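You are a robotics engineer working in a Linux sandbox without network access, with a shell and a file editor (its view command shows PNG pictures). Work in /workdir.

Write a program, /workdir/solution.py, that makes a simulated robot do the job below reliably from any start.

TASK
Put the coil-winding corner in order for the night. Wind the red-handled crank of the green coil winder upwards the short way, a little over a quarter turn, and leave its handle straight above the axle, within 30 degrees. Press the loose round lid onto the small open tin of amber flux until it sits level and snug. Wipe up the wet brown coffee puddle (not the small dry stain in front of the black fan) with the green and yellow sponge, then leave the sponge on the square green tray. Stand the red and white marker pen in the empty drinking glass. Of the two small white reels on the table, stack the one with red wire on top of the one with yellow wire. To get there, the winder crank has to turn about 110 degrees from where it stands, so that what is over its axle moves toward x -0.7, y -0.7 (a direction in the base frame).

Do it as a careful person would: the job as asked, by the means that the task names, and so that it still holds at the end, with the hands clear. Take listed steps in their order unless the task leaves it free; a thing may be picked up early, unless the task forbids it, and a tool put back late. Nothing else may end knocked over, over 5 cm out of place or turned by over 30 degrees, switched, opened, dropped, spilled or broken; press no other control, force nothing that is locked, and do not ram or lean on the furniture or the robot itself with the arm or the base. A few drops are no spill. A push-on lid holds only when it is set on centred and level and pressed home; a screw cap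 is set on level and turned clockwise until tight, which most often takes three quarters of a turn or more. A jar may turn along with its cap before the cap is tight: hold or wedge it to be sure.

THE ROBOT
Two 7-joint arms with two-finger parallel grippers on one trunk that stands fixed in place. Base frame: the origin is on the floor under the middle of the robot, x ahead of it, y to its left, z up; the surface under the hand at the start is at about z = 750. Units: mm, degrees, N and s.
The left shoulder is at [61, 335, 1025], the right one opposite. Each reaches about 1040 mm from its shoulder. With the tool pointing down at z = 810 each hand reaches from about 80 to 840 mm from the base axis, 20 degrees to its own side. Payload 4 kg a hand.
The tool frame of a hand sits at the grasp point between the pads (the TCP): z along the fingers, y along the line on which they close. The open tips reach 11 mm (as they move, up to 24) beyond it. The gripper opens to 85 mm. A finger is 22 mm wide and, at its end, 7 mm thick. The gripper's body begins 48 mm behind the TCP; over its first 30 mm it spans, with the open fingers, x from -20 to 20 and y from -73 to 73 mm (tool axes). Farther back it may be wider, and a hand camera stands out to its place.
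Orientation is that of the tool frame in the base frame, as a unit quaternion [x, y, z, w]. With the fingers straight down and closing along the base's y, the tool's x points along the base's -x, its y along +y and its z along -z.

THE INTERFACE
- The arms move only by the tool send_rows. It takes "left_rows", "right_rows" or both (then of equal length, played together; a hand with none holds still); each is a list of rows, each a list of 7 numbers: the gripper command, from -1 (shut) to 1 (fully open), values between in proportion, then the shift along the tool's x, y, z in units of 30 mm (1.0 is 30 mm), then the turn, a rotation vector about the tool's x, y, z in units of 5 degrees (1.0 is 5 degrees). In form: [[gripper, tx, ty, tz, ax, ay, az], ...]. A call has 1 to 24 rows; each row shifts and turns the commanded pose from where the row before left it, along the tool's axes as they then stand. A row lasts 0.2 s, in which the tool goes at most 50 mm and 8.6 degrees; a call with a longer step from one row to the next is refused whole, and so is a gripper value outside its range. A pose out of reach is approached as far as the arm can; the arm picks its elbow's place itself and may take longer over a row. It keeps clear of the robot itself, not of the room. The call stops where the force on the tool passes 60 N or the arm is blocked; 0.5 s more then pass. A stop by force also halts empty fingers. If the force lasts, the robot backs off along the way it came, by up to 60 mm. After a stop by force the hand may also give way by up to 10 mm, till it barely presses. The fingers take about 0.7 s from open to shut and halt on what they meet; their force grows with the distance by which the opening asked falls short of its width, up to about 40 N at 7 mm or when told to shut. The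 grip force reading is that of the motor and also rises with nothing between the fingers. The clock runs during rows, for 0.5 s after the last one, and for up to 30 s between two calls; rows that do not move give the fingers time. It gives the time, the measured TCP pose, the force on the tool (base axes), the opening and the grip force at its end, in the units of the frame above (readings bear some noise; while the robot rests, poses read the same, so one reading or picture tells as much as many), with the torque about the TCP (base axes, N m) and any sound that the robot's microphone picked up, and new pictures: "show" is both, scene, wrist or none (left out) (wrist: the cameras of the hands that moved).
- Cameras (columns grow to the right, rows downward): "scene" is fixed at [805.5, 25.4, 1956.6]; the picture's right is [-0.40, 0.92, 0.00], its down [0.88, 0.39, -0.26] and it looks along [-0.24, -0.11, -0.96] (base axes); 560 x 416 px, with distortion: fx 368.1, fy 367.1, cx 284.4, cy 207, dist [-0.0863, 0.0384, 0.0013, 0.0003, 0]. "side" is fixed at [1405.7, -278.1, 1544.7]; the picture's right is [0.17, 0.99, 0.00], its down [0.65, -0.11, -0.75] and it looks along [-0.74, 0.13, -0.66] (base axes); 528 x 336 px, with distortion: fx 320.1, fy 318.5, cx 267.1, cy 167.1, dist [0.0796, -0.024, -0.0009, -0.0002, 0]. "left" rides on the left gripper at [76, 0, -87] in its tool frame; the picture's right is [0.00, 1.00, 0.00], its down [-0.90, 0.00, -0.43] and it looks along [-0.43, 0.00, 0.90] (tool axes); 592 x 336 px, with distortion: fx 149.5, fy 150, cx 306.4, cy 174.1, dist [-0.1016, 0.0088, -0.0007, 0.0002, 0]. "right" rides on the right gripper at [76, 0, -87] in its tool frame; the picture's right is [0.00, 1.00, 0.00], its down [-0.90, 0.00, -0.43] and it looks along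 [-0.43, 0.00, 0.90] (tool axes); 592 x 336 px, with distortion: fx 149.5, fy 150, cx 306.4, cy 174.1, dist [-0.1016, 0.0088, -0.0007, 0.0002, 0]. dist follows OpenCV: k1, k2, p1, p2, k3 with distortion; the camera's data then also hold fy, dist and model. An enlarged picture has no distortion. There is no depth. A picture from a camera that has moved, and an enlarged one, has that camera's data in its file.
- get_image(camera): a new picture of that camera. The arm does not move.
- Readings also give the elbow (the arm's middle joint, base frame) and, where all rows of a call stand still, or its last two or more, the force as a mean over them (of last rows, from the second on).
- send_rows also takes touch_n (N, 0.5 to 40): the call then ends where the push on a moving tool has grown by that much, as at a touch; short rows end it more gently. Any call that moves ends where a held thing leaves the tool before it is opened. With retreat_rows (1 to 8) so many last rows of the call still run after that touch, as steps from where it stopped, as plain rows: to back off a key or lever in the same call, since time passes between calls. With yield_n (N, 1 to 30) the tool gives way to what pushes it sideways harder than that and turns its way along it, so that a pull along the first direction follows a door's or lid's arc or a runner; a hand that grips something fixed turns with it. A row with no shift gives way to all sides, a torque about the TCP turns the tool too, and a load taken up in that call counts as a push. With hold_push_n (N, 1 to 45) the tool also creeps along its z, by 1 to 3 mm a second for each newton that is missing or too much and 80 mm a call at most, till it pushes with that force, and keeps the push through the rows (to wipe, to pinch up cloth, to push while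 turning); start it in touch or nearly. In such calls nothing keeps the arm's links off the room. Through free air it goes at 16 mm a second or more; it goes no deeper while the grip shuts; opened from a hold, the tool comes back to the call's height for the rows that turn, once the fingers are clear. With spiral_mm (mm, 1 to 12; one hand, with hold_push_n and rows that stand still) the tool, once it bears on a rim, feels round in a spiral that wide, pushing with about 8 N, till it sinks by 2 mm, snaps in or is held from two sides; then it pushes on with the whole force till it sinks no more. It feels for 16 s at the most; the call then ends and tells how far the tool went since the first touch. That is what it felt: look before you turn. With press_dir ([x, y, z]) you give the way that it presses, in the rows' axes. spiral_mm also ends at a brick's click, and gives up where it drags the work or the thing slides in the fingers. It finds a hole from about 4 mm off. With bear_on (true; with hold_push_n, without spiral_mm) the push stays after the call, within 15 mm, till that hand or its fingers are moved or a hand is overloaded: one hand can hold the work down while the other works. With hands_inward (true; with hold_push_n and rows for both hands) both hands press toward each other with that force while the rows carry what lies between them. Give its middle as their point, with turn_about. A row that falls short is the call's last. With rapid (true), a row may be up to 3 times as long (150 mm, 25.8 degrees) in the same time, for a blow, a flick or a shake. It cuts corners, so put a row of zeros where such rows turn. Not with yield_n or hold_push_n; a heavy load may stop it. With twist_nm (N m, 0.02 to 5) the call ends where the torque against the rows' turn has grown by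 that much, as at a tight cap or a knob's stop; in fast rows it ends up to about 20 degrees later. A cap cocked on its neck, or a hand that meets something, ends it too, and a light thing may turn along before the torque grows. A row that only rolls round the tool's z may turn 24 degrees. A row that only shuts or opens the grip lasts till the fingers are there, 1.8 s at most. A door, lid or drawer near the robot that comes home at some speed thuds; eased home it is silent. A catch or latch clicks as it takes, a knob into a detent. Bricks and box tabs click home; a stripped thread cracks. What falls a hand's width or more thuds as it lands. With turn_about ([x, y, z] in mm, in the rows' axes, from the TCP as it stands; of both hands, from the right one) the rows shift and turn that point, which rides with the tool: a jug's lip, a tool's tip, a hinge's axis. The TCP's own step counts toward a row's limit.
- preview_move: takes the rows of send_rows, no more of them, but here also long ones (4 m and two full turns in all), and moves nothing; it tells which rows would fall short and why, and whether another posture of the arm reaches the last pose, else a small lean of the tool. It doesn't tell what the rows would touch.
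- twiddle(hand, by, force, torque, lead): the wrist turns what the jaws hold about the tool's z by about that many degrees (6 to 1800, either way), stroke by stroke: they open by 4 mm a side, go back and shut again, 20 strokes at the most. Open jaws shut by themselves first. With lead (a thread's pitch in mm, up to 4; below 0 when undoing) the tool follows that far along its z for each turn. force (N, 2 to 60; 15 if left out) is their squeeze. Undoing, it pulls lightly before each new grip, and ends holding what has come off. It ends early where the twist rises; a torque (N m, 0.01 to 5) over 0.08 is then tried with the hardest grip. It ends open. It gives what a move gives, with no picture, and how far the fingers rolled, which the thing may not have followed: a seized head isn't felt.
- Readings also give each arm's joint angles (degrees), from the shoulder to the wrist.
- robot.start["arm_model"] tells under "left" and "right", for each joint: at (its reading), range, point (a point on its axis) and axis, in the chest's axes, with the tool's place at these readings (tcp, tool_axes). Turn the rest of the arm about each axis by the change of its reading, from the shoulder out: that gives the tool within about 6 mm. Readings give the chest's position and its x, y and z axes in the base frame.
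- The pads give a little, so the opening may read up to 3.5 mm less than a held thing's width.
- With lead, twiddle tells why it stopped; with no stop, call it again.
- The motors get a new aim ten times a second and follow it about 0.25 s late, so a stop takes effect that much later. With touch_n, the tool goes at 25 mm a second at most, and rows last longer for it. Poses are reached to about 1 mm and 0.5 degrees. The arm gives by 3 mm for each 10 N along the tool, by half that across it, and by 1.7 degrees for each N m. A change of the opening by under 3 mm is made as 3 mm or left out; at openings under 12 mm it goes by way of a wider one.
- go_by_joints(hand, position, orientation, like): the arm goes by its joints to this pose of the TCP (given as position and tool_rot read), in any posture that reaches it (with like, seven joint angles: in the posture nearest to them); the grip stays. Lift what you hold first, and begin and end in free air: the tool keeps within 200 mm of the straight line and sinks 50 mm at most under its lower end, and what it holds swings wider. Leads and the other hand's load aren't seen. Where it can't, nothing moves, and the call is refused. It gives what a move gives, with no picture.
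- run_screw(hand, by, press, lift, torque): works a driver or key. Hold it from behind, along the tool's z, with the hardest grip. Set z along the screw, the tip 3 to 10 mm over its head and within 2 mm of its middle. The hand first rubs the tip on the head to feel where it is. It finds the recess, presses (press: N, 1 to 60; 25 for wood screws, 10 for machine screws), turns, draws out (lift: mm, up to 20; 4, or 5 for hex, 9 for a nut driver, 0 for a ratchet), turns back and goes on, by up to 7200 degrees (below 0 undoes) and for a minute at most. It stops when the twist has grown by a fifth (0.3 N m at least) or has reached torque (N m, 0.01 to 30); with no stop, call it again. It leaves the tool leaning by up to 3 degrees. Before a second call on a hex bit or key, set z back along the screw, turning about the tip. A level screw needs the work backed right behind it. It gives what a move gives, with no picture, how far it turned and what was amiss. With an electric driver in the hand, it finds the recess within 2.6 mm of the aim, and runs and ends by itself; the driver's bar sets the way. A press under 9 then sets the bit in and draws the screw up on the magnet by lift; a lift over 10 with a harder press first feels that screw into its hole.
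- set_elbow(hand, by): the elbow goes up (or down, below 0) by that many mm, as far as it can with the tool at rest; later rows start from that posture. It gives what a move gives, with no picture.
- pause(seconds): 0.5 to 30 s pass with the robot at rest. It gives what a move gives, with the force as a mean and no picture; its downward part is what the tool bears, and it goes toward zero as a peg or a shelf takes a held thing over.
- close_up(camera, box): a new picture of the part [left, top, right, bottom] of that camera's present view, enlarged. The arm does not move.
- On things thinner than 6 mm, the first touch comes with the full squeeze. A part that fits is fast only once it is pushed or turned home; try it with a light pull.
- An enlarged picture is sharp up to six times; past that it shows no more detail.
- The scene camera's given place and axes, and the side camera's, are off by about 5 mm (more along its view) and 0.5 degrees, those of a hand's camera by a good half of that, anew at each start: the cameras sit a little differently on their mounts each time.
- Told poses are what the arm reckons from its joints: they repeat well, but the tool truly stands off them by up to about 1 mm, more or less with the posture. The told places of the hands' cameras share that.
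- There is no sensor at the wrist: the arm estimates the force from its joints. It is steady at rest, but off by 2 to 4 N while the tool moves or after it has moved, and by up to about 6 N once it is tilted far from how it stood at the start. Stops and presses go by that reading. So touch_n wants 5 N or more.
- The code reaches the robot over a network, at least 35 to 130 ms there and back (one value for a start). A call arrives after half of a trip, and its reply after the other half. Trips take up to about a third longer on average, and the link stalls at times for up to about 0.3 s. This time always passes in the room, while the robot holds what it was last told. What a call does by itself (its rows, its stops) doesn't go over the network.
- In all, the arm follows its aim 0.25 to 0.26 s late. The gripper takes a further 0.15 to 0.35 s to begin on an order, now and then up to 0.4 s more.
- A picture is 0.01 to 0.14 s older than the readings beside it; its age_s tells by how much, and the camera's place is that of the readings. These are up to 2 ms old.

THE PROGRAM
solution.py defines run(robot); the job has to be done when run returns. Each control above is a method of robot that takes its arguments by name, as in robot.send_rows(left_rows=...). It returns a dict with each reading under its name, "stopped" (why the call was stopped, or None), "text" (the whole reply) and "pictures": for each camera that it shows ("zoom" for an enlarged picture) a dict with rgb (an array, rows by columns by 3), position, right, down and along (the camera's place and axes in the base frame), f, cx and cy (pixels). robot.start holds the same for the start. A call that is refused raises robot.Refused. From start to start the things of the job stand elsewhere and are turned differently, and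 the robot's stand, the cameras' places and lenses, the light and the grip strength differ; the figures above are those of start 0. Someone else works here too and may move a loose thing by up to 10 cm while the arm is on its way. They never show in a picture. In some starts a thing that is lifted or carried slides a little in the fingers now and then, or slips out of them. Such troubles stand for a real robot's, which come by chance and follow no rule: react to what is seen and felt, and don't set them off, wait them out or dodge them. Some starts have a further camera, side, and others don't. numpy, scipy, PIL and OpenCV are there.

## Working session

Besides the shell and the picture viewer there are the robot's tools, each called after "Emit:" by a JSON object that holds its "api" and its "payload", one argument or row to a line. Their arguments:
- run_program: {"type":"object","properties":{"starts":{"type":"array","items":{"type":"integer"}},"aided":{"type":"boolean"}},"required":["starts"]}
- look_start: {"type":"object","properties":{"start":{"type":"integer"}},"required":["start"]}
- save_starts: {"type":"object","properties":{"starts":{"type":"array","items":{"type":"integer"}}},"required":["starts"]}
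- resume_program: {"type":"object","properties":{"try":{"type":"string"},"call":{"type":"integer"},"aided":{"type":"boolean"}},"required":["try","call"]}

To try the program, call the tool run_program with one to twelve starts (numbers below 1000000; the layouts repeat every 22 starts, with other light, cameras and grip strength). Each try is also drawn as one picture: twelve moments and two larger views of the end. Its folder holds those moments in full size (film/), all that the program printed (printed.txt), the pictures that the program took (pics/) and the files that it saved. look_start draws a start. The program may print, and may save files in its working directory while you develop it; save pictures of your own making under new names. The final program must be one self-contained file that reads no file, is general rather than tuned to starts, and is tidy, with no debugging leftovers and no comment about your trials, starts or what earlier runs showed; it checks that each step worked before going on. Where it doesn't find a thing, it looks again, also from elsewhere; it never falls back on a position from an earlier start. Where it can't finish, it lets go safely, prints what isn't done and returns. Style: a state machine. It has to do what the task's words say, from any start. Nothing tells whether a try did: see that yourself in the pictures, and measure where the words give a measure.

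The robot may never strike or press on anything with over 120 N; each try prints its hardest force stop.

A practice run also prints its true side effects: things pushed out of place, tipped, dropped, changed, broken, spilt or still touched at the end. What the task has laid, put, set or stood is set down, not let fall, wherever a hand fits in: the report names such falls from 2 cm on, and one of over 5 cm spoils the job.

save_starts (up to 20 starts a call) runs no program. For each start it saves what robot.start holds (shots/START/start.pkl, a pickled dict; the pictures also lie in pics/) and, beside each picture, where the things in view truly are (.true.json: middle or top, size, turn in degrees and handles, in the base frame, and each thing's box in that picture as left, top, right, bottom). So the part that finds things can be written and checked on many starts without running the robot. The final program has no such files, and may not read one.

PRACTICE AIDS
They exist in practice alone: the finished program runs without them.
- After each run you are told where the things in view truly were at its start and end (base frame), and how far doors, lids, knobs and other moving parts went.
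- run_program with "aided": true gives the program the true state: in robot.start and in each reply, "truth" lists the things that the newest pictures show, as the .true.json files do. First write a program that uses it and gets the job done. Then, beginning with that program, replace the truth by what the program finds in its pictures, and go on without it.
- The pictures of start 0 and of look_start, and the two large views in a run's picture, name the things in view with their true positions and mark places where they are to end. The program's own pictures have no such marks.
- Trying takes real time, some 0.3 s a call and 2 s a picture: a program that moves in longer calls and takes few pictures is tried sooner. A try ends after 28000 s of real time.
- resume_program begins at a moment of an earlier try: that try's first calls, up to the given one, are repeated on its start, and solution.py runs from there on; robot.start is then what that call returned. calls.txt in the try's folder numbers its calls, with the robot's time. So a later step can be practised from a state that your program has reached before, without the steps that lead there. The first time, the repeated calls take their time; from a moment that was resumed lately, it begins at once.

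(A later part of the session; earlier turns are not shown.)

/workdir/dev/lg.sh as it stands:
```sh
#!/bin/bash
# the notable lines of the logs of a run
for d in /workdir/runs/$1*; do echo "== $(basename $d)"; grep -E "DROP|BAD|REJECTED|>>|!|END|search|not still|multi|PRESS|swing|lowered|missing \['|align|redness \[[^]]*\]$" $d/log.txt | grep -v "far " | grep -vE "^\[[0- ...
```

Emit:
{"api": "run_program", "payload": {
  "starts": [110,111,113,115,118,122,124,125,126,127,128,131],
  "aided": true
}}

```text
start 110: the program ran to its end; ended at 293 s after 218 calls; force stops 0; side effects: none; picture: runs/020_start110/film.png
truly, at the start (base frame, mm): winder crank middle [525.0, 261.0, 839.0], turned to 70.0 degrees (shut 0.0, open 360.0); flux tin middle [451.0, -140.0, 761.0], turned -33.0 degrees; sponge middle [601.0, 54.0, 766.0]; pin tray middle [676.0, -225.0, 760.0], turned -116.0 degrees; marker pen middle [890.0, -480.0, 759.0], turned 2.0 degrees; rinsing glass middle [758.0, -380.0, 796.0], turned 26.0 degrees; wire reel middle [310.0, 38.0, 768.0], turned -20.0 degrees; wire reel middle [397.0, 218.0, 768.0], turned 58.0 degrees; flux tin lid middle [537.0, -169.0, 754.0], turned -45.0 degrees; copper wire spool middle [638.0, 296.0, 812.0], turned to 0.0 degrees (shut 0.0, open 360.0); fan rotor middle [733.0, 111.0, 842.0], turned to 0.0 degrees (shut 0.0, open 360.0); fume fan switch middle [698.0, 76.0, 780.0], turned to 8.0 degrees (shut 8.0, open -8.0); fume fan middle [725.0, 103.0, 829.0], turned -45.0 degrees
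truly, at the end (base frame, mm): winder crank middle [513.0, 249.0, 862.0], turned to 183.6 degrees (shut 0.0, open 360.0); flux tin middle [452.0, -140.0, 761.0], turned -33.0 degrees; sponge middle [674.0, -226.0, 768.0]; pin tray middle [675.0, -224.0, 760.0], turned -116.0 degrees; marker pen middle [756.0, -381.0, 829.0], turned 57.0 degrees; rinsing glass middle [758.0, -380.0, 796.0], turned 26.0 degrees; wire reel middle [397.0, 218.0, 804.0], turned 35.0 degrees; wire reel middle [397.0, 218.0, 768.0], turned 58.0 degrees; alcohol dispenser middle [580.0, 467.0, 793.0], turned -45.0 degrees; copper wire spool middle [638.0, 296.0, 812.0], turned to 27.9 degrees (shut 0.0, open 360.0); fume fan plug middle [720.0, 465.0, 795.0], turned -45.0 degrees
truly, parts that move: winder crank turns from 0 (shut) to 360 (open) degrees: 70 at the start, 69.8 to 183.6 on the way, 183.6 at the end; copper wire spool turns from 0 (shut) to 360 (open) degrees: 0 at the start, 0 to 27.9 on the way, 27.9 at the end; fan rotor turns from 0 (shut) to 360 (open) degrees: 0 at the start, 0 to 0 on the way, 0 at the end; fume fan switch turns from 8 (shut) to -8 (open) degrees: 8 at the start, 8 to 8 on the way, 8 at the end; counter reset button slides from 0 (shut) to 2 (open) mm: -0 at the start, -0 to -0 on the way, -0 at the end; soldering station power switch turns from 8 (shut) to -8 (open) degrees: 8 at the start, 8 to 8 on the way, 8 at the end; soldering station heater switch turns from 8 (shut) to -8 (open) degrees: 8 at the start, 8 to 8 on the way, 8 at the end; heat dial turns from -120 (shut) to 120 (open) degrees: -60 at the start, -60 to -60 on the way, -60 at the end

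start 111: the program ran to its end; ended at 320 s after 222 calls; force stops 0; side effects: none; picture: runs/020_start111/film.png
truly, at the start (base frame, mm): winder crank middle [490.0, 297.0, 839.0], turned to 70.0 degrees (shut 0.0, open 360.0); flux tin middle [461.0, -63.0, 761.0], turned -138.0 degrees; sponge middle [533.0, 34.0, 766.0]; pin tray middle [652.0, -179.0, 760.0], turned -2.0 degrees; marker pen middle [844.0, -389.0, 759.0], turned -3.0 degrees; rinsing glass middle [769.0, -252.0, 796.0], turned 132.0 degrees; wire reel middle [485.0, 188.0, 768.0], turned 30.0 degrees; wire reel middle [422.0, 424.0, 768.0], turned -100.0 degrees; counter reset button middle [470.0, 301.0, 876.0], slid to -0.0 (shut 0.0, open 2.0); copper wire spool middle [602.0, 331.0, 812.0], turned to 0.0 degrees (shut 0.0, open 360.0); fan rotor middle [697.0, 146.0, 842.0], turned to 0.0 degrees (shut 0.0, open 360.0); flux tin lid middle [502.0, -134.0, 754.0], turned -45.0 degrees; fume fan middle [689.0, 138.0, 829.0], turned -45.0 degrees; fume fan switch middle [663.0, 112.0, 780.0], turned to 8.0 degrees (shut 8.0, open -8.0); fume fan cord middle [663.0, 348.0, 762.0]; soldering station cord middle [747.0, 253.0, 761.0]
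truly, at the end (base frame, mm): winder crank middle [479.0, 286.0, 862.0], turned to 178.3 degrees (shut 0.0, open 360.0); flux tin middle [462.0, -64.0, 761.0], turned -139.0 degrees; sponge middle [650.0, -177.0, 768.0]; pin tray middle [650.0, -180.0, 760.0], turned -2.0 degrees; marker pen middle [766.0, -255.0, 829.0], turned 66.0 degrees; rinsing glass middle [769.0, -252.0, 796.0], turned 132.0 degrees; wire reel middle [422.0, 423.0, 804.0], turned -171.0 degrees; wire reel middle [422.0, 424.0, 768.0], turned -100.0 degrees; counter reset button middle [470.0, 301.0, 876.0], slid to -0.0 (shut 0.0, open 2.0); alcohol dispenser middle [544.0, 502.0, 793.0], turned -45.0 degrees; copper wire spool middle [602.0, 331.0, 812.0], turned to 25.6 degrees (shut 0.0, open 360.0); fume fan plug middle [685.0, 500.0, 795.0], turned -45.0 degrees; fume fan cord middle [663.0, 348.0, 762.0]; soldering station plug middle [750.0, 435.0, 795.0], turned -45.0 degrees
truly, parts that move: winder crank turns from 0 (shut) to 360 (open) degrees: 70 at the start, 69.8 to 178.3 on the way, 178.3 at the end; counter reset button slides from 0 (shut) to 2 (open) mm: -0 at the start, -0 to -0 on the way, -0 at the end; copper wire spool turns from 0 (shut) to 360 (open) degrees: 0 at the start, 0 to 25.6 on the way, 25.6 at the end; fan rotor turns from 0 (shut) to 360 (open) degrees: 0 at the start, 0 to 0 on the way, 0 at the end; fume fan switch turns from 8 (shut) to -8 (open) degrees: 8 at the start, 8 to 8 on the way, 8 at the end; soldering station heater switch turns from 8 (shut) to -8 (open) degrees: 8 at the start, 8 to 8 on the way, 8 at the end; heat dial turns from -120 (shut) to 120 (open) degrees: -60 at the start, -60 to -60 on the way, -60 at the end; volts dial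 turns from -120 (shut) to 120 (open) degrees: 0 at the start, 0 to 0 on the way, 0 at the end

start 113: the program ran to its end; ended at 438 s after 320 calls; force stops 0; side effects: none; picture: runs/020_start113/film.png
truly, at the start (base frame, mm): winder crank middle [525.0, 261.0, 839.0], turned to 70.0 degrees (shut 0.0, open 360.0); flux tin middle [511.0, -81.0, 761.0], turned -62.0 degrees; sponge middle [571.0, 18.0, 766.0]; pin tray middle [690.0, -193.0, 760.0], turned -131.0 degrees; marker pen middle [900.0, -547.0, 759.0], turned -12.0 degrees; rinsing glass middle [912.0, -372.0, 796.0], turned 172.0 degrees; wire reel middle [463.0, 79.0, 768.0], turned -17.0 degrees; wire reel middle [438.0, 334.0, 768.0], turned -20.0 degrees; counter reset button middle [505.0, 265.0, 876.0], slid to -0.0 (shut 0.0, open 2.0); flux tin lid middle [537.0, -169.0, 754.0], turned -45.0 degrees; copper wire spool middle [638.0, 296.0, 812.0], turned to 0.0 degrees (shut 0.0, open 360.0); fan rotor middle [733.0, 111.0, 842.0], turned to 0.0 degrees (shut 0.0, open 360.0); fume fan switch middle [698.0, 76.0, 780.0], turned to 8.0 degrees (shut 8.0, open -8.0); fume fan middle [725.0, 103.0, 829.0], turned -45.0 degrees; alcohol dispenser middle [580.0, 467.0, 793.0], turned -45.0 degrees; fume fan cord middle [699.0, 313.0, 762.0]
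truly, at the end (base frame, mm): winder crank middle [514.0, 250.0, 862.0], turned to 181.5 degrees (shut 0.0, open 360.0); flux tin middle [512.0, -82.0, 761.0], turned -63.0 degrees; sponge middle [687.0, -194.0, 768.0]; pin tray middle [689.0, -192.0, 760.0], turned -131.0 degrees; marker pen middle [908.0, -373.0, 829.0], turned 28.0 degrees; rinsing glass middle [912.0, -372.0, 796.0], turned 172.0 degrees; wire reel middle [438.0, 334.0, 804.0], turned 52.0 degrees; wire reel middle [438.0, 334.0, 768.0], turned -20.0 degrees; counter reset button middle [505.0, 265.0, 876.0], slid to -0.0 (shut 0.0, open 2.0); alcohol dispenser middle [580.0, 467.0, 793.0], turned -45.0 degrees; copper wire spool middle [638.0, 296.0, 812.0], turned to 25.6 degrees (shut 0.0, open 360.0); fume fan plug middle [720.0, 465.0, 795.0], turned -45.0 degrees
truly, parts that move: winder crank turns from 0 (shut) to 360 (open) degrees: 70 at the start, 70 to 181.5 on the way, 181.5 at the end; counter reset button slides from 0 (shut) to 2 (open) mm: -0 at the start, -0 to -0 on the way, -0 at the end; copper wire spool turns from 0 (shut) to 360 (open) degrees: 0 at the start, 0 to 25.6 on the way, 25.6 at the end; fan rotor turns from 0 (shut) to 360 (open) degrees: 0 at the start, 0 to 0 on the way, 0 at the end; fume fan switch turns from 8 (shut) to -8 (open) degrees: 8 at the start, 8 to 8 on the way, 8 at the end; soldering station heater switch turns from 8 (shut) to -8 (open) degrees: 8 at the start, 8 to 8 on the way, 8 at the end; heat dial turns from -120 (shut) to 120 (open) degrees: -60 at the start, -60 to -60 on the way, -60 at the end; volts dial turns from -120 (shut) to 120 (open) degrees: 0 at the start, 0 to 0 on the way, 0 at the end
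STACK_REEL: go_by_joints was refused: it found no way there; nothing moved
RECOVER: the red reel slipped out of the fingers

start 115: the program ran to its end; ended at 283 s after 221 calls; force stops 0; side effects: none; picture: runs/020_start115/film.png
truly, at the start (base frame, mm): winder crank middle [606.0, -187.0, 839.0], turned to 70.0 degrees (shut 0.0, open 360.0); flux tin middle [438.0, -500.0, 761.0], turned 41.0 degrees; sponge middle [490.0, -392.0, 766.0]; pin tray middle [385.0, -630.0, 760.0], turned -90.0 degrees; marker pen middle [334.0, -1024.0, 759.0], turned 149.0 degrees; rinsing glass middle [409.0, -844.0, 796.0], turned 114.0 degrees; wire reel middle [503.0, -224.0, 768.0], turned -24.0 degrees; wire reel middle [388.0, -162.0, 768.0], turned -12.0 degrees; heat dial middle [605.0, -642.0, 834.0], turned to -60.0 degrees (shut -120.0, open 120.0); soldering station heater switch middle [603.0, -588.0, 829.0], turned to 8.0 degrees (shut 8.0, open -8.0); soldering iron cord middle [511.0, -625.0, 757.0]; soldering iron middle [604.0, -745.0, 790.0], turned -90.0 degrees; soldering station middle [634.0, -625.0, 787.0], turned -90.0 degrees; counter reset button middle [595.0, -170.0, 876.0], slid to -0.0 (shut 0.0, open 2.0); fan rotor middle [646.0, -440.0, 842.0], turned to 0.0 degrees (shut 0.0, open 360.0); flux tin lid middle [310.0, -500.0, 754.0], turned -90.0 degrees
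truly, at the end (base frame, mm): winder crank middle [590.0, -187.0, 862.0], turned to 179.2 degrees (shut 0.0, open 360.0); flux tin middle [438.0, -499.0, 761.0], turned 41.0 degrees; sponge middle [385.0, -631.0, 768.0]; pin tray middle [385.0, -631.0, 760.0], turned -90.0 degrees; marker pen middle [410.0, -843.0, 829.0], turned 152.0 degrees; rinsing glass middle [409.0, -844.0, 796.0], turned 114.0 degrees; wire reel middle [389.0, -162.0, 804.0], turned -5.0 degrees; wire reel middle [388.0, -162.0, 768.0], turned -12.0 degrees; flux tin lid middle [438.0, -499.0, 771.0], turned -70.0 degrees; soldering station heater switch middle [603.0, -588.0, 829.0], turned to 8.0 degrees (shut 8.0, open -8.0); fan rotor middle [646.0, -440.0, 842.0], turned to 0.0 degrees (shut 0.0, open 360.0); heat dial middle [605.0, -642.0, 834.0], turned to -60.0 degrees (shut -120.0, open 120.0); fume fan switch middle [598.0, -440.0, 780.0], turned to 8.0 degrees (shut 8.0, open -8.0); soldering iron cord middle [511.0, -625.0, 757.0]; fume fan middle [635.0, -440.0, 829.0], turned -90.0 degrees; soldering station middle [634.0, -625.0, 787.0], turned -90.0 degrees
truly, parts that move: winder crank turns from 0 (shut) to 360 (open) degrees: 70 at the start, 69.9 to 179.2 on the way, 179.2 at the end; heat dial turns from -120 (shut) to 120 (open) degrees: -60 at the start, -60 to -60 on the way, -60 at the end; soldering station heater switch turns from 8 (shut) to -8 (open) degrees: 8 at the start, 8 to 8 on the way, 8 at the end; counter reset button slides from 0 (shut) to 2 (open) mm: -0 at the start, -0 to -0 on the way, -0 at the end; fan rotor turns from 0 (shut) to 360 (open) degrees: 0 at the start, 0 to 0 on the way, 0 at the end; soldering station power switch turns from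 8 (shut) to -8 (open) degrees: 8 at the start, 8 to 8 on the way, 8 at the end; fume fan switch turns from 8 (shut) to -8 (open) degrees: 8 at the start, 8 to 8 on the way, 8 at the end; copper wire spool turns from 0 (shut) to 360 (open) degrees: 0 at the start, 0 to 25.7 on the way, 25.7 at the end

start 118: the program ran to its end; ended at 290 s after 210 calls; force stops 0; side effects: none; picture: runs/020_start118/film.png
truly, at the start (base frame, mm): winder crank middle [561.0, 226.0, 839.0], turned to 70.0 degrees (shut 0.0, open 360.0); flux tin middle [488.0, -184.0, 761.0], turned 45.0 degrees; sponge middle [594.0, -45.0, 766.0]; pin tray middle [754.0, -230.0, 760.0], turned -134.0 degrees; marker pen middle [776.0, -409.0, 759.0], turned 120.0 degrees; rinsing glass middle [644.0, -323.0, 796.0], turned 102.0 degrees; wire reel middle [625.0, 180.0, 768.0], turned 12.0 degrees; wire reel middle [319.0, 2.0, 768.0], turned -150.0 degrees; counter reset button middle [541.0, 230.0, 876.0], slid to -0.0 (shut 0.0, open 2.0); copper wire spool middle [673.0, 260.0, 812.0], turned to 0.0 degrees (shut 0.0, open 360.0); flux tin lid middle [573.0, -205.0, 754.0], turned -45.0 degrees; fan rotor middle [768.0, 75.0, 842.0], turned to 0.0 degrees (shut 0.0, open 360.0); fume fan switch middle [734.0, 41.0, 780.0], turned to 8.0 degrees (shut 8.0, open -8.0); fume fan middle [760.0, 67.0, 829.0], turned -45.0 degrees
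truly, at the end (base frame, mm): winder crank middle [550.0, 215.0, 862.0], turned to 177.4 degrees (shut 0.0, open 360.0); flux tin middle [488.0, -184.0, 761.0], turned 44.0 degrees; sponge middle [752.0, -230.0, 768.0]; pin tray middle [753.0, -229.0, 760.0], turned -134.0 degrees; marker pen middle [645.0, -322.0, 829.0], turned 79.0 degrees; rinsing glass middle [644.0, -323.0, 796.0], turned 102.0 degrees; wire reel middle [319.0, 2.0, 804.0], turned 51.0 degrees; wire reel middle [319.0, 2.0, 768.0], turned -150.0 degrees; alcohol dispenser middle [615.0, 431.0, 793.0], turned -45.0 degrees; counter reset button middle [541.0, 230.0, 876.0], slid to -0.0 (shut 0.0, open 2.0)
truly, parts that move: winder crank turns from 0 (shut) to 360 (open) degrees: 70 at the start, 70 to 177.4 on the way, 177.4 at the end; counter reset button slides from 0 (shut) to 2 (open) mm: -0 at the start, -0 to -0 on the way, -0 at the end; copper wire spool turns from 0 (shut) to 360 (open) degrees: 0 at the start, 0 to 24.8 on the way, 24.8 at the end; fan rotor turns from 0 (shut) to 360 (open) degrees: 0 at the start, 0 to 0 on the way, 0 at the end; fume fan switch turns from 8 (shut) to -8 (open) degrees: 8 at the start, 8 to 8 on the way, 8 at the end; soldering station power switch turns from 8 (shut) to -8 (open) degrees: 8 at the start, 8 to 8 on the way, 8 at the end; soldering station heater switch turns from 8 (shut) to -8 (open) degrees: 8 at the start, 8 to 8 on the way, 8 at the end; heat dial turns from -120 (shut) to 120 (open) degrees: -60 at the start, -60 to -60 on the way, -60 at the end

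start 122: the program ran to its end; ended at 310 s after 225 calls; force stops 0; side effects: none; picture: runs/020_start122/film.png
truly, at the start (base frame, mm): winder crank middle [606.0, 363.0, 839.0], turned to 70.0 degrees (shut 0.0, open 360.0); flux tin middle [411.0, 78.0, 761.0], turned -92.0 degrees; sponge middle [456.0, 184.0, 766.0]; pin tray middle [314.0, -104.0, 760.0], turned 94.0 degrees; marker pen middle [384.0, -403.0, 759.0], turned -17.0 degrees; rinsing glass middle [404.0, -275.0, 796.0], turned -14.0 degrees; wire reel middle [617.0, 311.0, 768.0], turned 162.0 degrees; wire reel middle [303.0, 373.0, 768.0], turned -139.0 degrees; counter reset button middle [595.0, 380.0, 876.0], slid to -0.0 (shut 0.0, open 2.0); soldering station heater switch middle [603.0, -38.0, 829.0], turned to 8.0 degrees (shut 8.0, open -8.0); flux tin lid middle [310.0, 50.0, 754.0], turned -90.0 degrees; heat dial middle [605.0, -92.0, 834.0], turned to -60.0 degrees (shut -120.0, open 120.0); soldering iron cord middle [511.0, -75.0, 757.0]; fan rotor middle [646.0, 110.0, 842.0], turned to 0.0 degrees (shut 0.0, open 360.0); soldering iron middle [604.0, -195.0, 790.0], turned -90.0 degrees; soldering station middle [634.0, -75.0, 787.0], turned -90.0 degrees
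truly, at the end (base frame, mm): winder crank middle [591.0, 363.0, 862.0], turned to 177.8 degrees (shut 0.0, open 360.0); flux tin middle [412.0, 78.0, 761.0], turned -92.0 degrees; sponge middle [315.0, -102.0, 768.0]; pin tray middle [316.0, -104.0, 760.0], turned 94.0 degrees; marker pen middle [404.0, -277.0, 829.0], turned -74.0 degrees; rinsing glass middle [404.0, -275.0, 796.0], turned -14.0 degrees; wire reel middle [304.0, 372.0, 804.0], turned -122.0 degrees; wire reel middle [303.0, 373.0, 768.0], turned -139.0 degrees; counter reset button middle [595.0, 380.0, 876.0], slid to -0.0 (shut 0.0, open 2.0); arm switch middle [535.0, -578.0, 800.0], turned to 8.0 degrees (shut 8.0, open -8.0); auto switch middle [535.0, -612.0, 800.0], turned to 8.0 degrees (shut 8.0, open -8.0); volts dial middle [556.0, -394.0, 805.0], turned to 0.0 degrees (shut -120.0, open 120.0); power lead middle [570.0, -512.0, 788.0]; power lead middle [568.0, -501.0, 786.0]; fire button middle [535.0, -647.0, 797.0], slid to -0.0 (shut 0.0, open 2.0); banana plug middle [548.0, -437.0, 770.0], turned -90.0 degrees
truly, parts that move: winder crank turns from 0 (shut) to 360 (open) degrees: 70 at the start, 69.9 to 178.5 on the way, 177.8 at the end; counter reset button slides from 0 (shut) to 2 (open) mm: -0 at the start, -0 to -0 on the way, -0 at the end; soldering station heater switch turns from 8 (shut) to -8 (open) degrees: 8 at the start, 8 to 8 on the way, 8 at the end; heat dial turns from -120 (shut) to 120 (open) degrees: -60 at the start, -60 to -60 on the way, -60 at the end; fan rotor turns from 0 (shut) to 360 (open) degrees: 0 at the start, 0 to 0 on the way, 0 at the end; soldering station power switch turns from 8 (shut) to -8 (open) degrees: 8 at the start, 8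 to 8 on the way, 8 at the end; arm switch turns from 8 (shut) to -8 (open) degrees: 8 at the start, 8 to 8 on the way, 8 at the end; auto switch turns from 8 (shut) to -8 (open) degrees: 8 at the start, 8 to 8 on the way, 8 at the end

start 124: the program ran to its end; ended at 335 s after 238 calls; force stops 0; side effects: none; picture: runs/020_start124/film.png
truly, at the start (base frame, mm): winder crank middle [561.0, 297.0, 839.0], turned to 70.0 degrees (shut 0.0, open 360.0); flux tin middle [633.0, -32.0, 761.0], turned -133.0 degrees; sponge middle [587.0, 50.0, 766.0]; pin tray middle [715.0, -181.0, 760.0], turned -48.0 degrees; marker pen middle [882.0, -396.0, 759.0], turned 178.0 degrees; rinsing glass middle [915.0, -280.0, 796.0], turned 134.0 degrees; wire reel middle [663.0, 87.0, 768.0], turned -31.0 degrees; wire reel middle [498.0, 433.0, 768.0], turned -69.0 degrees; counter reset button middle [541.0, 301.0, 876.0], slid to -0.0 (shut 0.0, open 2.0); flux tin lid middle [573.0, -134.0, 754.0], turned -45.0 degrees
truly, at the end (base frame, mm): winder crank middle [549.0, 285.0, 862.0], turned to 181.2 degrees (shut 0.0, open 360.0); flux tin middle [634.0, -31.0, 761.0], turned -133.0 degrees; sponge middle [715.0, -179.0, 768.0]; pin tray middle [714.0, -181.0, 760.0], turned -48.0 degrees; marker pen middle [918.0, -278.0, 829.0], turned 43.0 degrees; rinsing glass middle [915.0, -280.0, 796.0], turned 134.0 degrees; wire reel middle [498.0, 433.0, 804.0], turned 89.0 degrees; wire reel middle [498.0, 433.0, 768.0], turned -69.0 degrees; counter reset button middle [541.0, 301.0, 876.0], slid to -0.0 (shut 0.0, open 2.0); alcohol dispenser middle [615.0, 502.0, 793.0], turned -45.0 degrees; copper wire spool middle [673.0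, 331.0, 812.0], turned to 26.5 degrees (shut 0.0, open 360.0); fume fan plug middle [756.0, 500.0, 795.0], turned -45.0 degrees
truly, parts that move: winder crank turns from 0 (shut) to 360 (open) degrees: 70 at the start, 69.9 to 181.2 on the way, 181.2 at the end; counter reset button slides from 0 (shut) to 2 (open) mm: -0 at the start, -0 to -0 on the way, -0 at the end; copper wire spool turns from 0 (shut) to 360 (open) degrees: 0 at the start, 0 to 26.5 on the way, 26.5 at the end; fan rotor turns from 0 (shut) to 360 (open) degrees: 0 at the start, 0 to 0 on the way, 0 at the end; fume fan switch turns from 8 (shut) to -8 (open) degrees: 8 at the start, 8 to 8 on the way, 8 at the end; soldering station heater switch turns from 8 (shut) to -8 (open) degrees: 8 at the start, 8 to 8 on the way, 8 at the end; heat dial turns from -120 (shut) to 120 (open) degrees: -60 at the start, -60 to -60 on the way, -60 at the end; volts dial turns from -120 (shut) to 120 (open) degrees: 0 at the start, 0 to 0 on the way, 0 at the end

start 125: the program ran to its end; ended at 344 s after 238 calls; force stops 0; side effects: none; picture: runs/020_start125/film.png
truly, at the start (base frame, mm): winder crank middle [556.0, -187.0, 839.0], turned to 70.0 degrees (shut 0.0, open 360.0); flux tin middle [447.0, -476.0, 761.0], turned 8.0 degrees; sponge middle [405.0, -362.0, 766.0]; pin tray middle [325.0, -638.0, 760.0], turned 174.0 degrees; marker pen middle [369.0, -796.0, 759.0], turned 78.0 degrees; rinsing glass middle [336.0, -942.0, 796.0], turned 96.0 degrees; wire reel middle [250.0, -414.0, 768.0], turned 173.0 degrees; wire reel middle [631.0, -79.0, 768.0], turned 149.0 degrees; counter reset button middle [545.0, -170.0, 876.0], slid to -0.0 (shut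 0.0, open 2.0); alcohol dispenser middle [740.0, -80.0, 793.0], turned -90.0 degrees; copper wire spool middle [660.0, -242.0, 812.0], turned to 0.0 degrees (shut 0.0, open 360.0); flux tin lid middle [260.0, -500.0, 754.0], turned -90.0 degrees; fan rotor middle [596.0, -440.0, 842.0], turned to 0.0 degrees (shut 0.0, open 360.0); soldering station heater switch middle [553.0, -588.0, 829.0], turned to 8.0 degrees (shut 8.0, open -8.0); fume fan switch middle [548.0, -440.0, 780.0], turned to 8.0 degrees (shut 8.0, open -8.0); heat dial middle [555.0, -642.0, 834.0], turned to -60.0 degrees (shut -120.0, open 120.0)
truly, at the end (base frame, mm): winder crank middle [541.0, -187.0, 862.0], turned to 177.3 degrees (shut 0.0, open 360.0); flux tin middle [447.0, -476.0, 761.0], turned 8.0 degrees; sponge middle [325.0, -638.0, 768.0]; pin tray middle [325.0, -638.0, 760.0], turned 174.0 degrees; marker pen middle [337.0, -943.0, 829.0], turned 6.0 degrees; rinsing glass middle [336.0, -942.0, 796.0], turned 96.0 degrees; wire reel middle [631.0, -80.0, 804.0], turned -150.0 degrees; wire reel middle [631.0, -79.0, 768.0], turned 149.0 degrees; soldering station heater switch middle [553.0, -588.0, 829.0], turned to 8.0 degrees (shut 8.0, open -8.0); fan rotor middle [596.0, -440.0, 842.0], turned to 0.0 degrees (shut 0.0, open 360.0); heat dial middle [555.0, -642.0, 834.0], turned to -60.0 degrees (shut -120.0, open 120.0); flux tin lid middle [447.0, -476.0, 771.0], turned -124.0 degrees; fume fan switch middle [548.0, -440.0, 780.0], turned to 8.0 degrees (shut 8.0, open -8.0); fume fan middle [585.0, -440.0, 829.0], turned -90.0 degrees; soldering iron cord middle [461.0, -625.0, 757.0]; soldering station middle [584.0, -625.0, 787.0], turned -90.0 degrees
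truly, parts that move: winder crank turns from 0 (shut) to 360 (open) degrees: 70 at the start, 69.7 to 177.3 on the way, 177.3 at the end; counter reset button slides from 0 (shut) to 2 (open) mm: -0 at the start, -0 to -0 on the way, -0 at the end; copper wire spool turns from 0 (shut) to 360 (open) degrees: 0 at the start, 0 to 24.8 on the way, 24.8 at the end; fan rotor turns from 0 (shut) to 360 (open) degrees: 0 at the start, 0 to 0 on the way, 0 at the end; soldering station heater switch turns from 8 (shut) to -8 (open) degrees: 8 at the start, 8 to 8 on the way, 8 at the end; fume fan switch turns from 8 (shut) to -8 (open) degrees: 8 at the start, 8 to 8 on the way, 8 at the end; heat dial turns from -120 (shut) to 120 (open) degrees: -60 at the start, -60 to -60 on the way, -60 at the end; soldering station power switch turns from 8 (shut) to -8 (open) degrees: 8 at the start, 8 to 8 on the way, 8 at the end

start 126: the program ran to its end; ended at 298 s after 214 calls; force stops 0; side effects: none; picture: runs/020_start126/film.png
truly, at the start (base frame, mm): winder crank middle [806.0, 163.0, 839.0], turned to 70.0 degrees (shut 0.0, open 360.0); flux tin middle [649.0, -134.0, 761.0], turned 94.0 degrees; sponge middle [656.0, -19.0, 766.0]; pin tray middle [559.0, -284.0, 760.0], turned -115.0 degrees; marker pen middle [576.0, -566.0, 759.0], turned 46.0 degrees; rinsing glass middle [529.0, -418.0, 796.0], turned -25.0 degrees; wire reel middle [828.0, 90.0, 768.0], turned 121.0 degrees; wire reel middle [847.0, 337.0, 768.0], turned -173.0 degrees; flux tin lid middle [510.0, -150.0, 754.0], turned -90.0 degrees; soldering iron cord middle [711.0, -275.0, 757.0]; heat dial middle [805.0, -292.0, 834.0], turned to -60.0 degrees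 (shut -120.0, open 120.0); soldering station heater switch middle [803.0, -238.0, 829.0], turned to 8.0 degrees (shut 8.0, open -8.0); soldering iron middle [804.0, -395.0, 790.0], turned -90.0 degrees
truly, at the end (base frame, mm): winder crank middle [792.0, 163.0, 862.0], turned to 174.1 degrees (shut 0.0, open 360.0); flux tin middle [650.0, -135.0, 761.0], turned 94.0 degrees; sponge middle [557.0, -284.0, 768.0]; pin tray middle [557.0, -283.0, 760.0], turned -115.0 degrees; marker pen middle [530.0, -420.0, 829.0], turned 65.0 degrees; rinsing glass middle [529.0, -418.0, 796.0], turned -25.0 degrees; wire reel middle [847.0, 338.0, 804.0], turned 35.0 degrees; wire reel middle [847.0, 337.0, 768.0], turned -173.0 degrees
truly, parts that move: winder crank turns from 0 (shut) to 360 (open) degrees: 70 at the start, 70 to 177 on the way, 174.1 at the end; heat dial turns from -120 (shut) to 120 (open) degrees: -60 at the start, -60 to -60 on the way, -60 at the end; soldering station heater switch turns from 8 (shut) to -8 (open) degrees: 8 at the start, 8 to 8 on the way, 8 at the end; soldering station power switch turns from 8 (shut) to -8 (open) degrees: 8 at the start, 8 to 8 on the way, 8 at the end; counter reset button slides from 0 (shut) to 2 (open) mm: -0 at the start, -0 to -0 on the way, -0 at the end; copper wire spool turns from 0 (shut) to 360 (open) degrees: 0 at the start, 0 to 25 on the way, 25 at the end; fan rotor turns from 0 (shut) to 360 (open) degrees: 0 at the start, 0 to 0 on the way, 0 at the end; fume fan switch turns from 8 (shut) to -8 (open) degrees: 8 at the start, 8 to 8 on the way, 8 at the end

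start 127: the program ran to its end; ended at 296 s after 210 calls; force stops 0; side effects: none; picture: runs/020_start127/film.png
truly, at the start (base frame, mm): winder crank middle [525.0, 261.0, 839.0], turned to 70.0 degrees (shut 0.0, open 360.0); flux tin middle [636.0, -126.0, 761.0], turned 106.0 degrees; sponge middle [552.0, 14.0, 766.0]; pin tray middle [662.0, -268.0, 760.0], turned 46.0 degrees; marker pen middle [799.0, -451.0, 759.0], turned -94.0 degrees; rinsing glass middle [893.0, -341.0, 796.0], turned 10.0 degrees; wire reel middle [285.0, 15.0, 768.0], turned -168.0 degrees; wire reel middle [428.0, 332.0, 768.0], turned -177.0 degrees; counter reset button middle [505.0, 265.0, 876.0], slid to -0.0 (shut 0.0, open 2.0); flux tin lid middle [537.0, -169.0, 754.0], turned -45.0 degrees; copper wire spool middle [638.0, 296.0, 812.0], turned to 0.0 degrees (shut 0.0, open 360.0); fan rotor middle [733.0, 111.0, 842.0], turned to 0.0 degrees (shut 0.0, open 360.0); fume fan switch middle [698.0, 76.0, 780.0], turned to 8.0 degrees (shut 8.0, open -8.0); fume fan middle [725.0, 103.0, 829.0], turned -45.0 degrees
truly, at the end (base frame, mm): winder crank middle [514.0, 250.0, 862.0], turned to 177.4 degrees (shut 0.0, open 360.0); flux tin middle [636.0, -126.0, 761.0], turned 106.0 degrees; sponge middle [662.0, -271.0, 768.0]; pin tray middle [662.0, -270.0, 760.0], turned 46.0 degrees; marker pen middle [891.0, -342.0, 829.0], turned 57.0 degrees; rinsing glass middle [893.0, -341.0, 796.0], turned 10.0 degrees; wire reel middle [427.0, 332.0, 804.0], turned -67.0 degrees; wire reel middle [428.0, 332.0, 768.0], turned -177.0 degrees; counter reset button middle [505.0, 265.0, 876.0], slid to -0.0 (shut 0.0, open 2.0); alcohol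 dispenser middle [580.0, 467.0, 793.0], turned -45.0 degrees; copper wire spool middle [638.0, 296.0, 812.0], turned to 25.1 degrees (shut 0.0, open 360.0); fume fan plug middle [720.0, 465.0, 795.0], turned -45.0 degrees
truly, parts that move: winder crank turns from 0 (shut) to 360 (open) degrees: 70 at the start, 69.9 to 177.4 on the way, 177.4 at the end; counter reset button slides from 0 (shut) to 2 (open) mm: -0 at the start, -0 to -0 on the way, -0 at the end; copper wire spool turns from 0 (shut) to 360 (open) degrees: 0 at the start, 0 to 25.1 on the way, 25.1 at the end; fan rotor turns from 0 (shut) to 360 (open) degrees: 0 at the start, 0 to 0 on the way, 0 at the end; fume fan switch turns from 8 (shut) to -8 (open) degrees: 8 at the start, 8 to 8 on the way, 8 at the end; soldering station power switch turns from 8 (shut) to -8 (open) degrees: 8 at the start, 8 to 8 on the way, 8 at the end; soldering station heater switch turns from 8 (shut) to -8 (open) degrees: 8 at the start, 8 to 8 on the way, 8 at the end; heat dial turns from -120 (shut) to 120 (open) degrees: -60 at the start, -60 to -60 on the way, -60 at the end

start 128: the program ran to its end; ended at 301 s after 227 calls; force stops 0; side effects: none; picture: runs/020_start128/film.png
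truly, at the start (base frame, mm): winder crank middle [525.0, 261.0, 839.0], turned to 70.0 degrees (shut 0.0, open 360.0); flux tin middle [470.0, -120.0, 761.0], turned -91.0 degrees; sponge middle [564.0, 36.0, 766.0]; pin tray middle [671.0, -254.0, 760.0], turned 156.0 degrees; marker pen middle [771.0, -434.0, 759.0], turned 133.0 degrees; rinsing glass middle [844.0, -334.0, 796.0], turned 105.0 degrees; wire reel middle [619.0, 200.0, 768.0], turned -153.0 degrees; wire reel middle [404.0, 302.0, 768.0], turned -91.0 degrees; counter reset button middle [505.0, 265.0, 876.0], slid to -0.0 (shut 0.0, open 2.0); flux tin lid middle [537.0, -169.0, 754.0], turned -45.0 degrees; copper wire spool middle [638.0, 296.0, 812.0], turned to 0.0 degrees (shut 0.0, open 360.0); fan rotor middle [733.0, 111.0, 842.0], turned to 0.0 degrees (shut 0.0, open 360.0)
truly, at the end (base frame, mm): winder crank middle [513.0, 249.0, 862.0], turned to 182.4 degrees (shut 0.0, open 360.0); flux tin middle [470.0, -120.0, 761.0], turned -91.0 degrees; sponge middle [670.0, -255.0, 768.0]; pin tray middle [671.0, -255.0, 760.0], turned 156.0 degrees; marker pen middle [843.0, -335.0, 829.0], turned 51.0 degrees; rinsing glass middle [844.0, -334.0, 796.0], turned 105.0 degrees; wire reel middle [404.0, 302.0, 804.0], turned 122.0 degrees; wire reel middle [404.0, 302.0, 768.0], turned -91.0 degrees; counter reset button middle [505.0, 265.0, 876.0], slid to -0.0 (shut 0.0, open 2.0); alcohol dispenser middle [580.0, 467.0, 793.0], turned -45.0 degrees; copper wire spool middle [638.0, 296.0, 812.0], turned to 26.8 degrees (shut 0.0, open 360.0); fume fan plug middle [720.0, 465.0, 795.0], turned -45.0 degrees
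truly, parts that move: winder crank turns from 0 (shut) to 360 (open) degrees: 70 at the start, 69.9 to 182.4 on the way, 182.4 at the end; counter reset button slides from 0 (shut) to 2 (open) mm: -0 at the start, -0 to -0 on the way, -0 at the end; copper wire spool turns from 0 (shut) to 360 (open) degrees: 0 at the start, 0 to 26.8 on the way, 26.8 at the end; fan rotor turns from 0 (shut) to 360 (open) degrees: 0 at the start, 0 to 0 on the way, 0 at the end; fume fan switch turns from 8 (shut) to -8 (open) degrees: 8 at the start, 8 to 8 on the way, 8 at the end; heat dial turns from -120 (shut) to 120 (open) degrees: -60 at the start, -60 to -60 on the way, -60 at the end; soldering station heater switch turns from 8 (shut) to -8 (open) degrees: 8 at the start, 8 to 8 on the way, 8 at the end; soldering station power switch turns from 8 (shut) to -8 (open) degrees: 8 at the start, 8 to 8 on the way, 8 at the end

start 131: the program ran to its end; ended at 398 s after 273 calls; force stops 0; side effects: none; picture: runs/020_start131/film.png
truly, at the start (base frame, mm): winder crank middle [525.0, 261.0, 839.0], turned to 70.0 degrees (shut 0.0, open 360.0); flux tin middle [516.0, -72.0, 761.0], turned -60.0 degrees; sponge middle [568.0, 21.0, 766.0]; pin tray middle [694.0, -238.0, 760.0], turned 106.0 degrees; marker pen middle [696.0, -394.0, 759.0], turned -47.0 degrees; rinsing glass middle [907.0, -403.0, 796.0], turned 102.0 degrees; wire reel middle [568.0, 203.0, 768.0], turned -97.0 degrees; wire reel middle [385.0, 340.0, 768.0], turned -68.0 degrees; counter reset button middle [505.0, 265.0, 876.0], slid to -0.0 (shut 0.0, open 2.0); flux tin lid middle [537.0, -169.0, 754.0], turned -45.0 degrees; copper wire spool middle [638.0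, 296.0, 812.0], turned to 0.0 degrees (shut 0.0, open 360.0); fan rotor middle [733.0, 111.0, 842.0], turned to 0.0 degrees (shut 0.0, open 360.0)
truly, at the end (base frame, mm): winder crank middle [514.0, 250.0, 862.0], turned to 179.0 degrees (shut 0.0, open 360.0); flux tin middle [517.0, -72.0, 761.0], turned -60.0 degrees; sponge middle [693.0, -240.0, 768.0]; pin tray middle [693.0, -239.0, 760.0], turned 105.0 degrees; marker pen middle [908.0, -401.0, 829.0], turned 24.0 degrees; rinsing glass middle [907.0, -403.0, 796.0], turned 102.0 degrees; wire reel middle [384.0, 341.0, 804.0], turned -116.0 degrees; wire reel middle [385.0, 340.0, 768.0], turned -68.0 degrees; counter reset button middle [505.0, 265.0, 876.0], slid to -0.0 (shut 0.0, open 2.0); alcohol dispenser middle [580.0, 467.0, 793.0], turned -45.0 degrees; copper wire spool middle [638.0, 296.0, 812.0], turned to 25.2 degrees (shut 0.0, open 360.0); fume fan plug middle [720.0, 465.0, 795.0], turned -45.0 degrees
truly, parts that move: winder crank turns from 0 (shut) to 360 (open) degrees: 70 at the start, 70 to 179 on the way, 179 at the end; counter reset button slides from 0 (shut) to 2 (open) mm: -0 at the start, -0 to -0 on the way, -0 at the end; copper wire spool turns from 0 (shut) to 360 (open) degrees: 0 at the start, 0 to 25.2 on the way, 25.2 at the end; fan rotor turns from 0 (shut) to 360 (open) degrees: 0 at the start, 0 to 0 on the way, 0 at the end; fume fan switch turns from 8 (shut) to -8 (open) degrees: 8 at the start, 8 to 8 on the way, 8 at the end; heat dial turns from -120 (shut) to 120 (open) degrees: -60 at the start, -60 to -60 on the way, -60 at the end; soldering station heater switch turns from 8 (shut) to -8 (open) degrees: 8 at the start, 8 to 8 on the way, 8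 at the end; soldering station power switch turns from 8 (shut) to -8 (open) degrees: 8 at the start, 8 to 8 on the way, 8 at the end
TAKE_PEN: the pen slipped out of the fingers
```

```bash
cd /workdir/dev; bash lg.sh 020 | cut -c1-1500; grep -c "" /workdir/runs/020_start113/log.txt; grep -h "wet " /workdir/runs/020_*/log.txt | grep -v survey | awk '{printf "%s:%s ", $2, $3}'
```

```text
== 020_start110
align 5 [0.3, -1.9, 4.0] 0.22| 11 check tin s w0.69 o0.54 c1.00 s1.00 e[-1.1, -1.7, 0.0] REJECTED [450.0, -141.0, 750.0]| search tin scene False 12|[8] survey missing ['tin'] doubts [] wet 1078 redness [-0.17, 0.16]| search tin left [448.0, -139.0, 750.0] 19| lowered lid -5.6 snap| lowered sponge -4.1 snap| lowered pen 3.4 snap| redness [-0.4, 0.37]| lowered red reel -0.8 snap|END t=293 real=863 cpu=81 []|
== 020_start111
align 3 [-0.4, 1.1, -6.2] 0.45| lowered lid -5.0 snap| lowered sponge -4.0 snap| lowered pen -0.9 snap| redness [0.22, -0.24]| lowered red reel -0.1 snap|END t=318 real=867 cpu=73 []|
== 020_start113
align 4 [0.6, -1.1, -2.6] 1.13| lowered lid -5.0 snap| lowered sponge -4.3 snap| lowered pen -0.1 snap| redness [0.27, -0.25]| swing-rise right LOADED| >> STACK_REEL: go_by_joints was refused: it found no way there; nothing moved| ! 313.4 ['heard: thud'] stopped in row 6 (right hand): the held thing left the tool; the commanded pose is now the| >> RECOVER: the red reel slipped out of the fingers| not still there: pen w0.80 o0.69 c1.00 s1.00| search red reel scene [429.0, 202.0, 750.0] 54| redness [0.6, -0.57]| swing-rise right LOADED| lowered red reel 6.0 snap thud| not still there: pen w0.80 o0.70 c1.00 s1.00|END t=438 real=954 cpu=106 []|
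== 020_start115
align 8 [2.3, 1.6, 4.1] 0.95| lowered lid -5.4 snap| lowered sponge -4.8 snap| 40 look pen r w-0.01 o-0.01 c0.00 s0.93 e[-13.9, 75.3, -1.0] tilt108 BAD| search pen right [345.0, -1120.0, 750.0] 42| lowered pen 1.4 snap| redness [0.23, -0.29]| 54 held red reel w0.58 o0.58 c0.58 s0.98 multi 0.75 by [2.4, 0.2, 17.0] -1deg e[-0.5, 0.7, 0.4] tilt1| lowered red reel -0.5 snap| not still there: pen w0.89 o0.83 c1.00 s1.00| not still there: glass w0.89 o0.89 c0.89 s1.00| search glass scene [410.0, -849.0, 750.0] 60|END t=283 real=746 cpu=70 []|
== 020_start118
align 4 [1.1, 0.2, 3.8] 0.25| lowered lid -5.4 snap| lowered sponge -4.1 snap| lowered pen 2.1 snap| redness [0.22, -0.39]| lowered red reel -0.7 snap|END t=289 real=762 cpu=65 []|
== 020_start122
align 7 [1.9, 0.9, 7.6] 0.63| search yellow reel scene False 17|[7] survey missing ['yellow reel'] doubts [] wet 1105 redness [-0.22, 0.0]| search yellow reel left False 18| search yellow reel left False 19| search yellow reel left [616.0, 310.0, 750.0] 21| lowered lid -5.0 snap| lowered sponge -4.6 snap| lowered pen 0.9 snap| redness [-0.46, 0.18]| swing-rise right LOADED| lowered red reel -0.9 snap|END t=310 real=852 cpu=84 []|
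== 020_start124
align 4 [1.8, 0.4, 1.3] 0.42| lowered lid -4.4 | PRESS| lowered sponge -5.5 snap| lowered pen 1.2 snap| redness [0.22, -0.27]| lowered red reel -0.3 snap| not still there: pen w0.51 o0.27 c1.00 s1.00|END t=335 real=878 cpu=73 []|
== 020_start125
 swing-rise right | swing right 2s |align 5 [0.5, -0.5, 7.4] 0.36| 12 check lid s w0.60 o0.43 c0.94 s1.00 e[768.5, 110.1, 0.5] REJECTED [1014.0, -403.0, 750.0]| 13 check lid s w0.45 o0.17 c1.00 s1.00 e[344.9, -453.6, 0.5] REJECTED [605.0, -952.0, 750.0]| 14 check lid s w0.41 o0.12 c1.00 s1.00 e[345.3, -500.2, 0.5] REJECTED [605.0, -999.0, 750.0]| search lid scene False 15| search yellow reel scene False 19|[9] survey missing ['lid', 'yellow reel'] doubts [] wet 0 redness [-0.14, 0.0]| 20 check lid r w0.42 o0.18 c0.89 s1.00 REJECTED [741.0, -64.0, 750.0]| 21 check lid r w0.42 o0.20 c0.85 s0.78 REJECTED [775.0, -41.0, 750.0]| 22 check lid r w0.40 o0.18 c0.84 s1.00 REJECTED [824.0, -146.0, 750.0]| search lid right False 23| search yellow reel right False 24| search lid right [261.0, -501.0, 750.0] 26| search yellow reel right [250.0, -415.0, 750.0] 28| lowered lid -5.5 snap| lowered sponge -5.0 snap| lowered pen 0.6 snap| redness [-0.35, 0.42]| lowered red reel -0.4 snap|END t=343 real=934 cpu=71 []|
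== 020_start126
align 7 [0.9, -0.2, -0.6] 0.35| lowered lid -5.1 snap| lowered sponge -4.1 snap| lowered pen -1.1 snap| redness [0.3, -0.32]| lowered red reel -0.9 snap|END t=297 real=796 cpu=64 []|
== 020_start127
align 7 [-1.2, 2.1, 4.1] 0.35| lowered lid -5.1 snap| lowered sponge -4.4 snap| lowered pen 0.7 snap| redness [0.25, -0.24]| lowered red reel 0.1 snap|END t=295 real=810 cpu=83 []|
== 020_start128
align 5 [-0.9, 0.2, -0.4] 0.32| 10 check tin s w0.44 o0.22 c0.89 s1.00 e[-61.0, 95.7, 0.0] REJECTED [410.0, -24.0, 750.0]| 11 check tin s w0.48 o0.29 c0.86 s1.00 e[-42.1, 82.5, 0.0] REJECTED [433.0, -36.0, 750.0]| search tin scene False 12| 13 check lid s w0.70 o0.57 c0.96 s1.00 REJECTED [538.0, -171.0, 750.0]| search lid scene False 14|[8] survey missing ['tin', 'lid'] doubts [] wet 791 redness [0.0, -0.08]| search tin left [469.0, -121.0, 750.0] 20| 21 check lid l w0.48 o0.23 c1.00 s1.00 REJECTED [572.0, 467.0, 750.0]| 22 check lid l w0.43 o0.23 c0.83 s0.83 REJECTED [801.0, 364.0, 750.0]| search lid left False 23| search lid right [538.0, -171.0, 750.0] 25| lowered lid -4.6 snap| lowered sponge -4.0 snap| lowered pen 2.0 snap| redness [0.17, -0.31]| lowered red reel -1.0 snap|END t=300 real=769 cpu=69 []|
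== 020_start131
align 5 [2.6, -0.5, 18.1] 0.37| search yellow reel scene False 15|[8] survey missing ['yellow reel'] doubts [] wet 1094 redness [-0.14, 0.0]| search yellow reel left False 16| search yellow reel right False 17| search yellow reel right [570.0, 204.0, 750.0] 19| lowered lid -5.8 snap| lowered sponge -4.1 snap| >> TAKE_PEN: the pen slipped out of the fingers| search pen scene [698.0, -395.0, 750.0] 43| lowered pen 2.7 snap| redness [-0.37, 0.25]| lowered red reel 0.3 snap| not still there: pen w0.81 o0.72 c1.00 s1.00|END t=398 real=959 cpu=92 []|
112
scene:1078 right:1018 right:0 scene:0 scene:1065 right:1099 right:0 scene:0 scene:1095 right:1064 right:21 right:0 scene:0 scene:0 scene:1084 right:991 right:0 scene:0 scene:831 right:794 right:10 right:0 scene:0 scene:1105 right:1084 right:0 scene:0 scene:1111 right:1008 right:0 scene:0 right:858 right:4 scene:4 scene:1058 right:1030 right:0 scene:0 scene:1101 right:1060 right:9 right:0 scene:0 scene:791 right:866 right:0 scene:0 scene:1094 right:1051 right:0 scene:0 scene:0 
```

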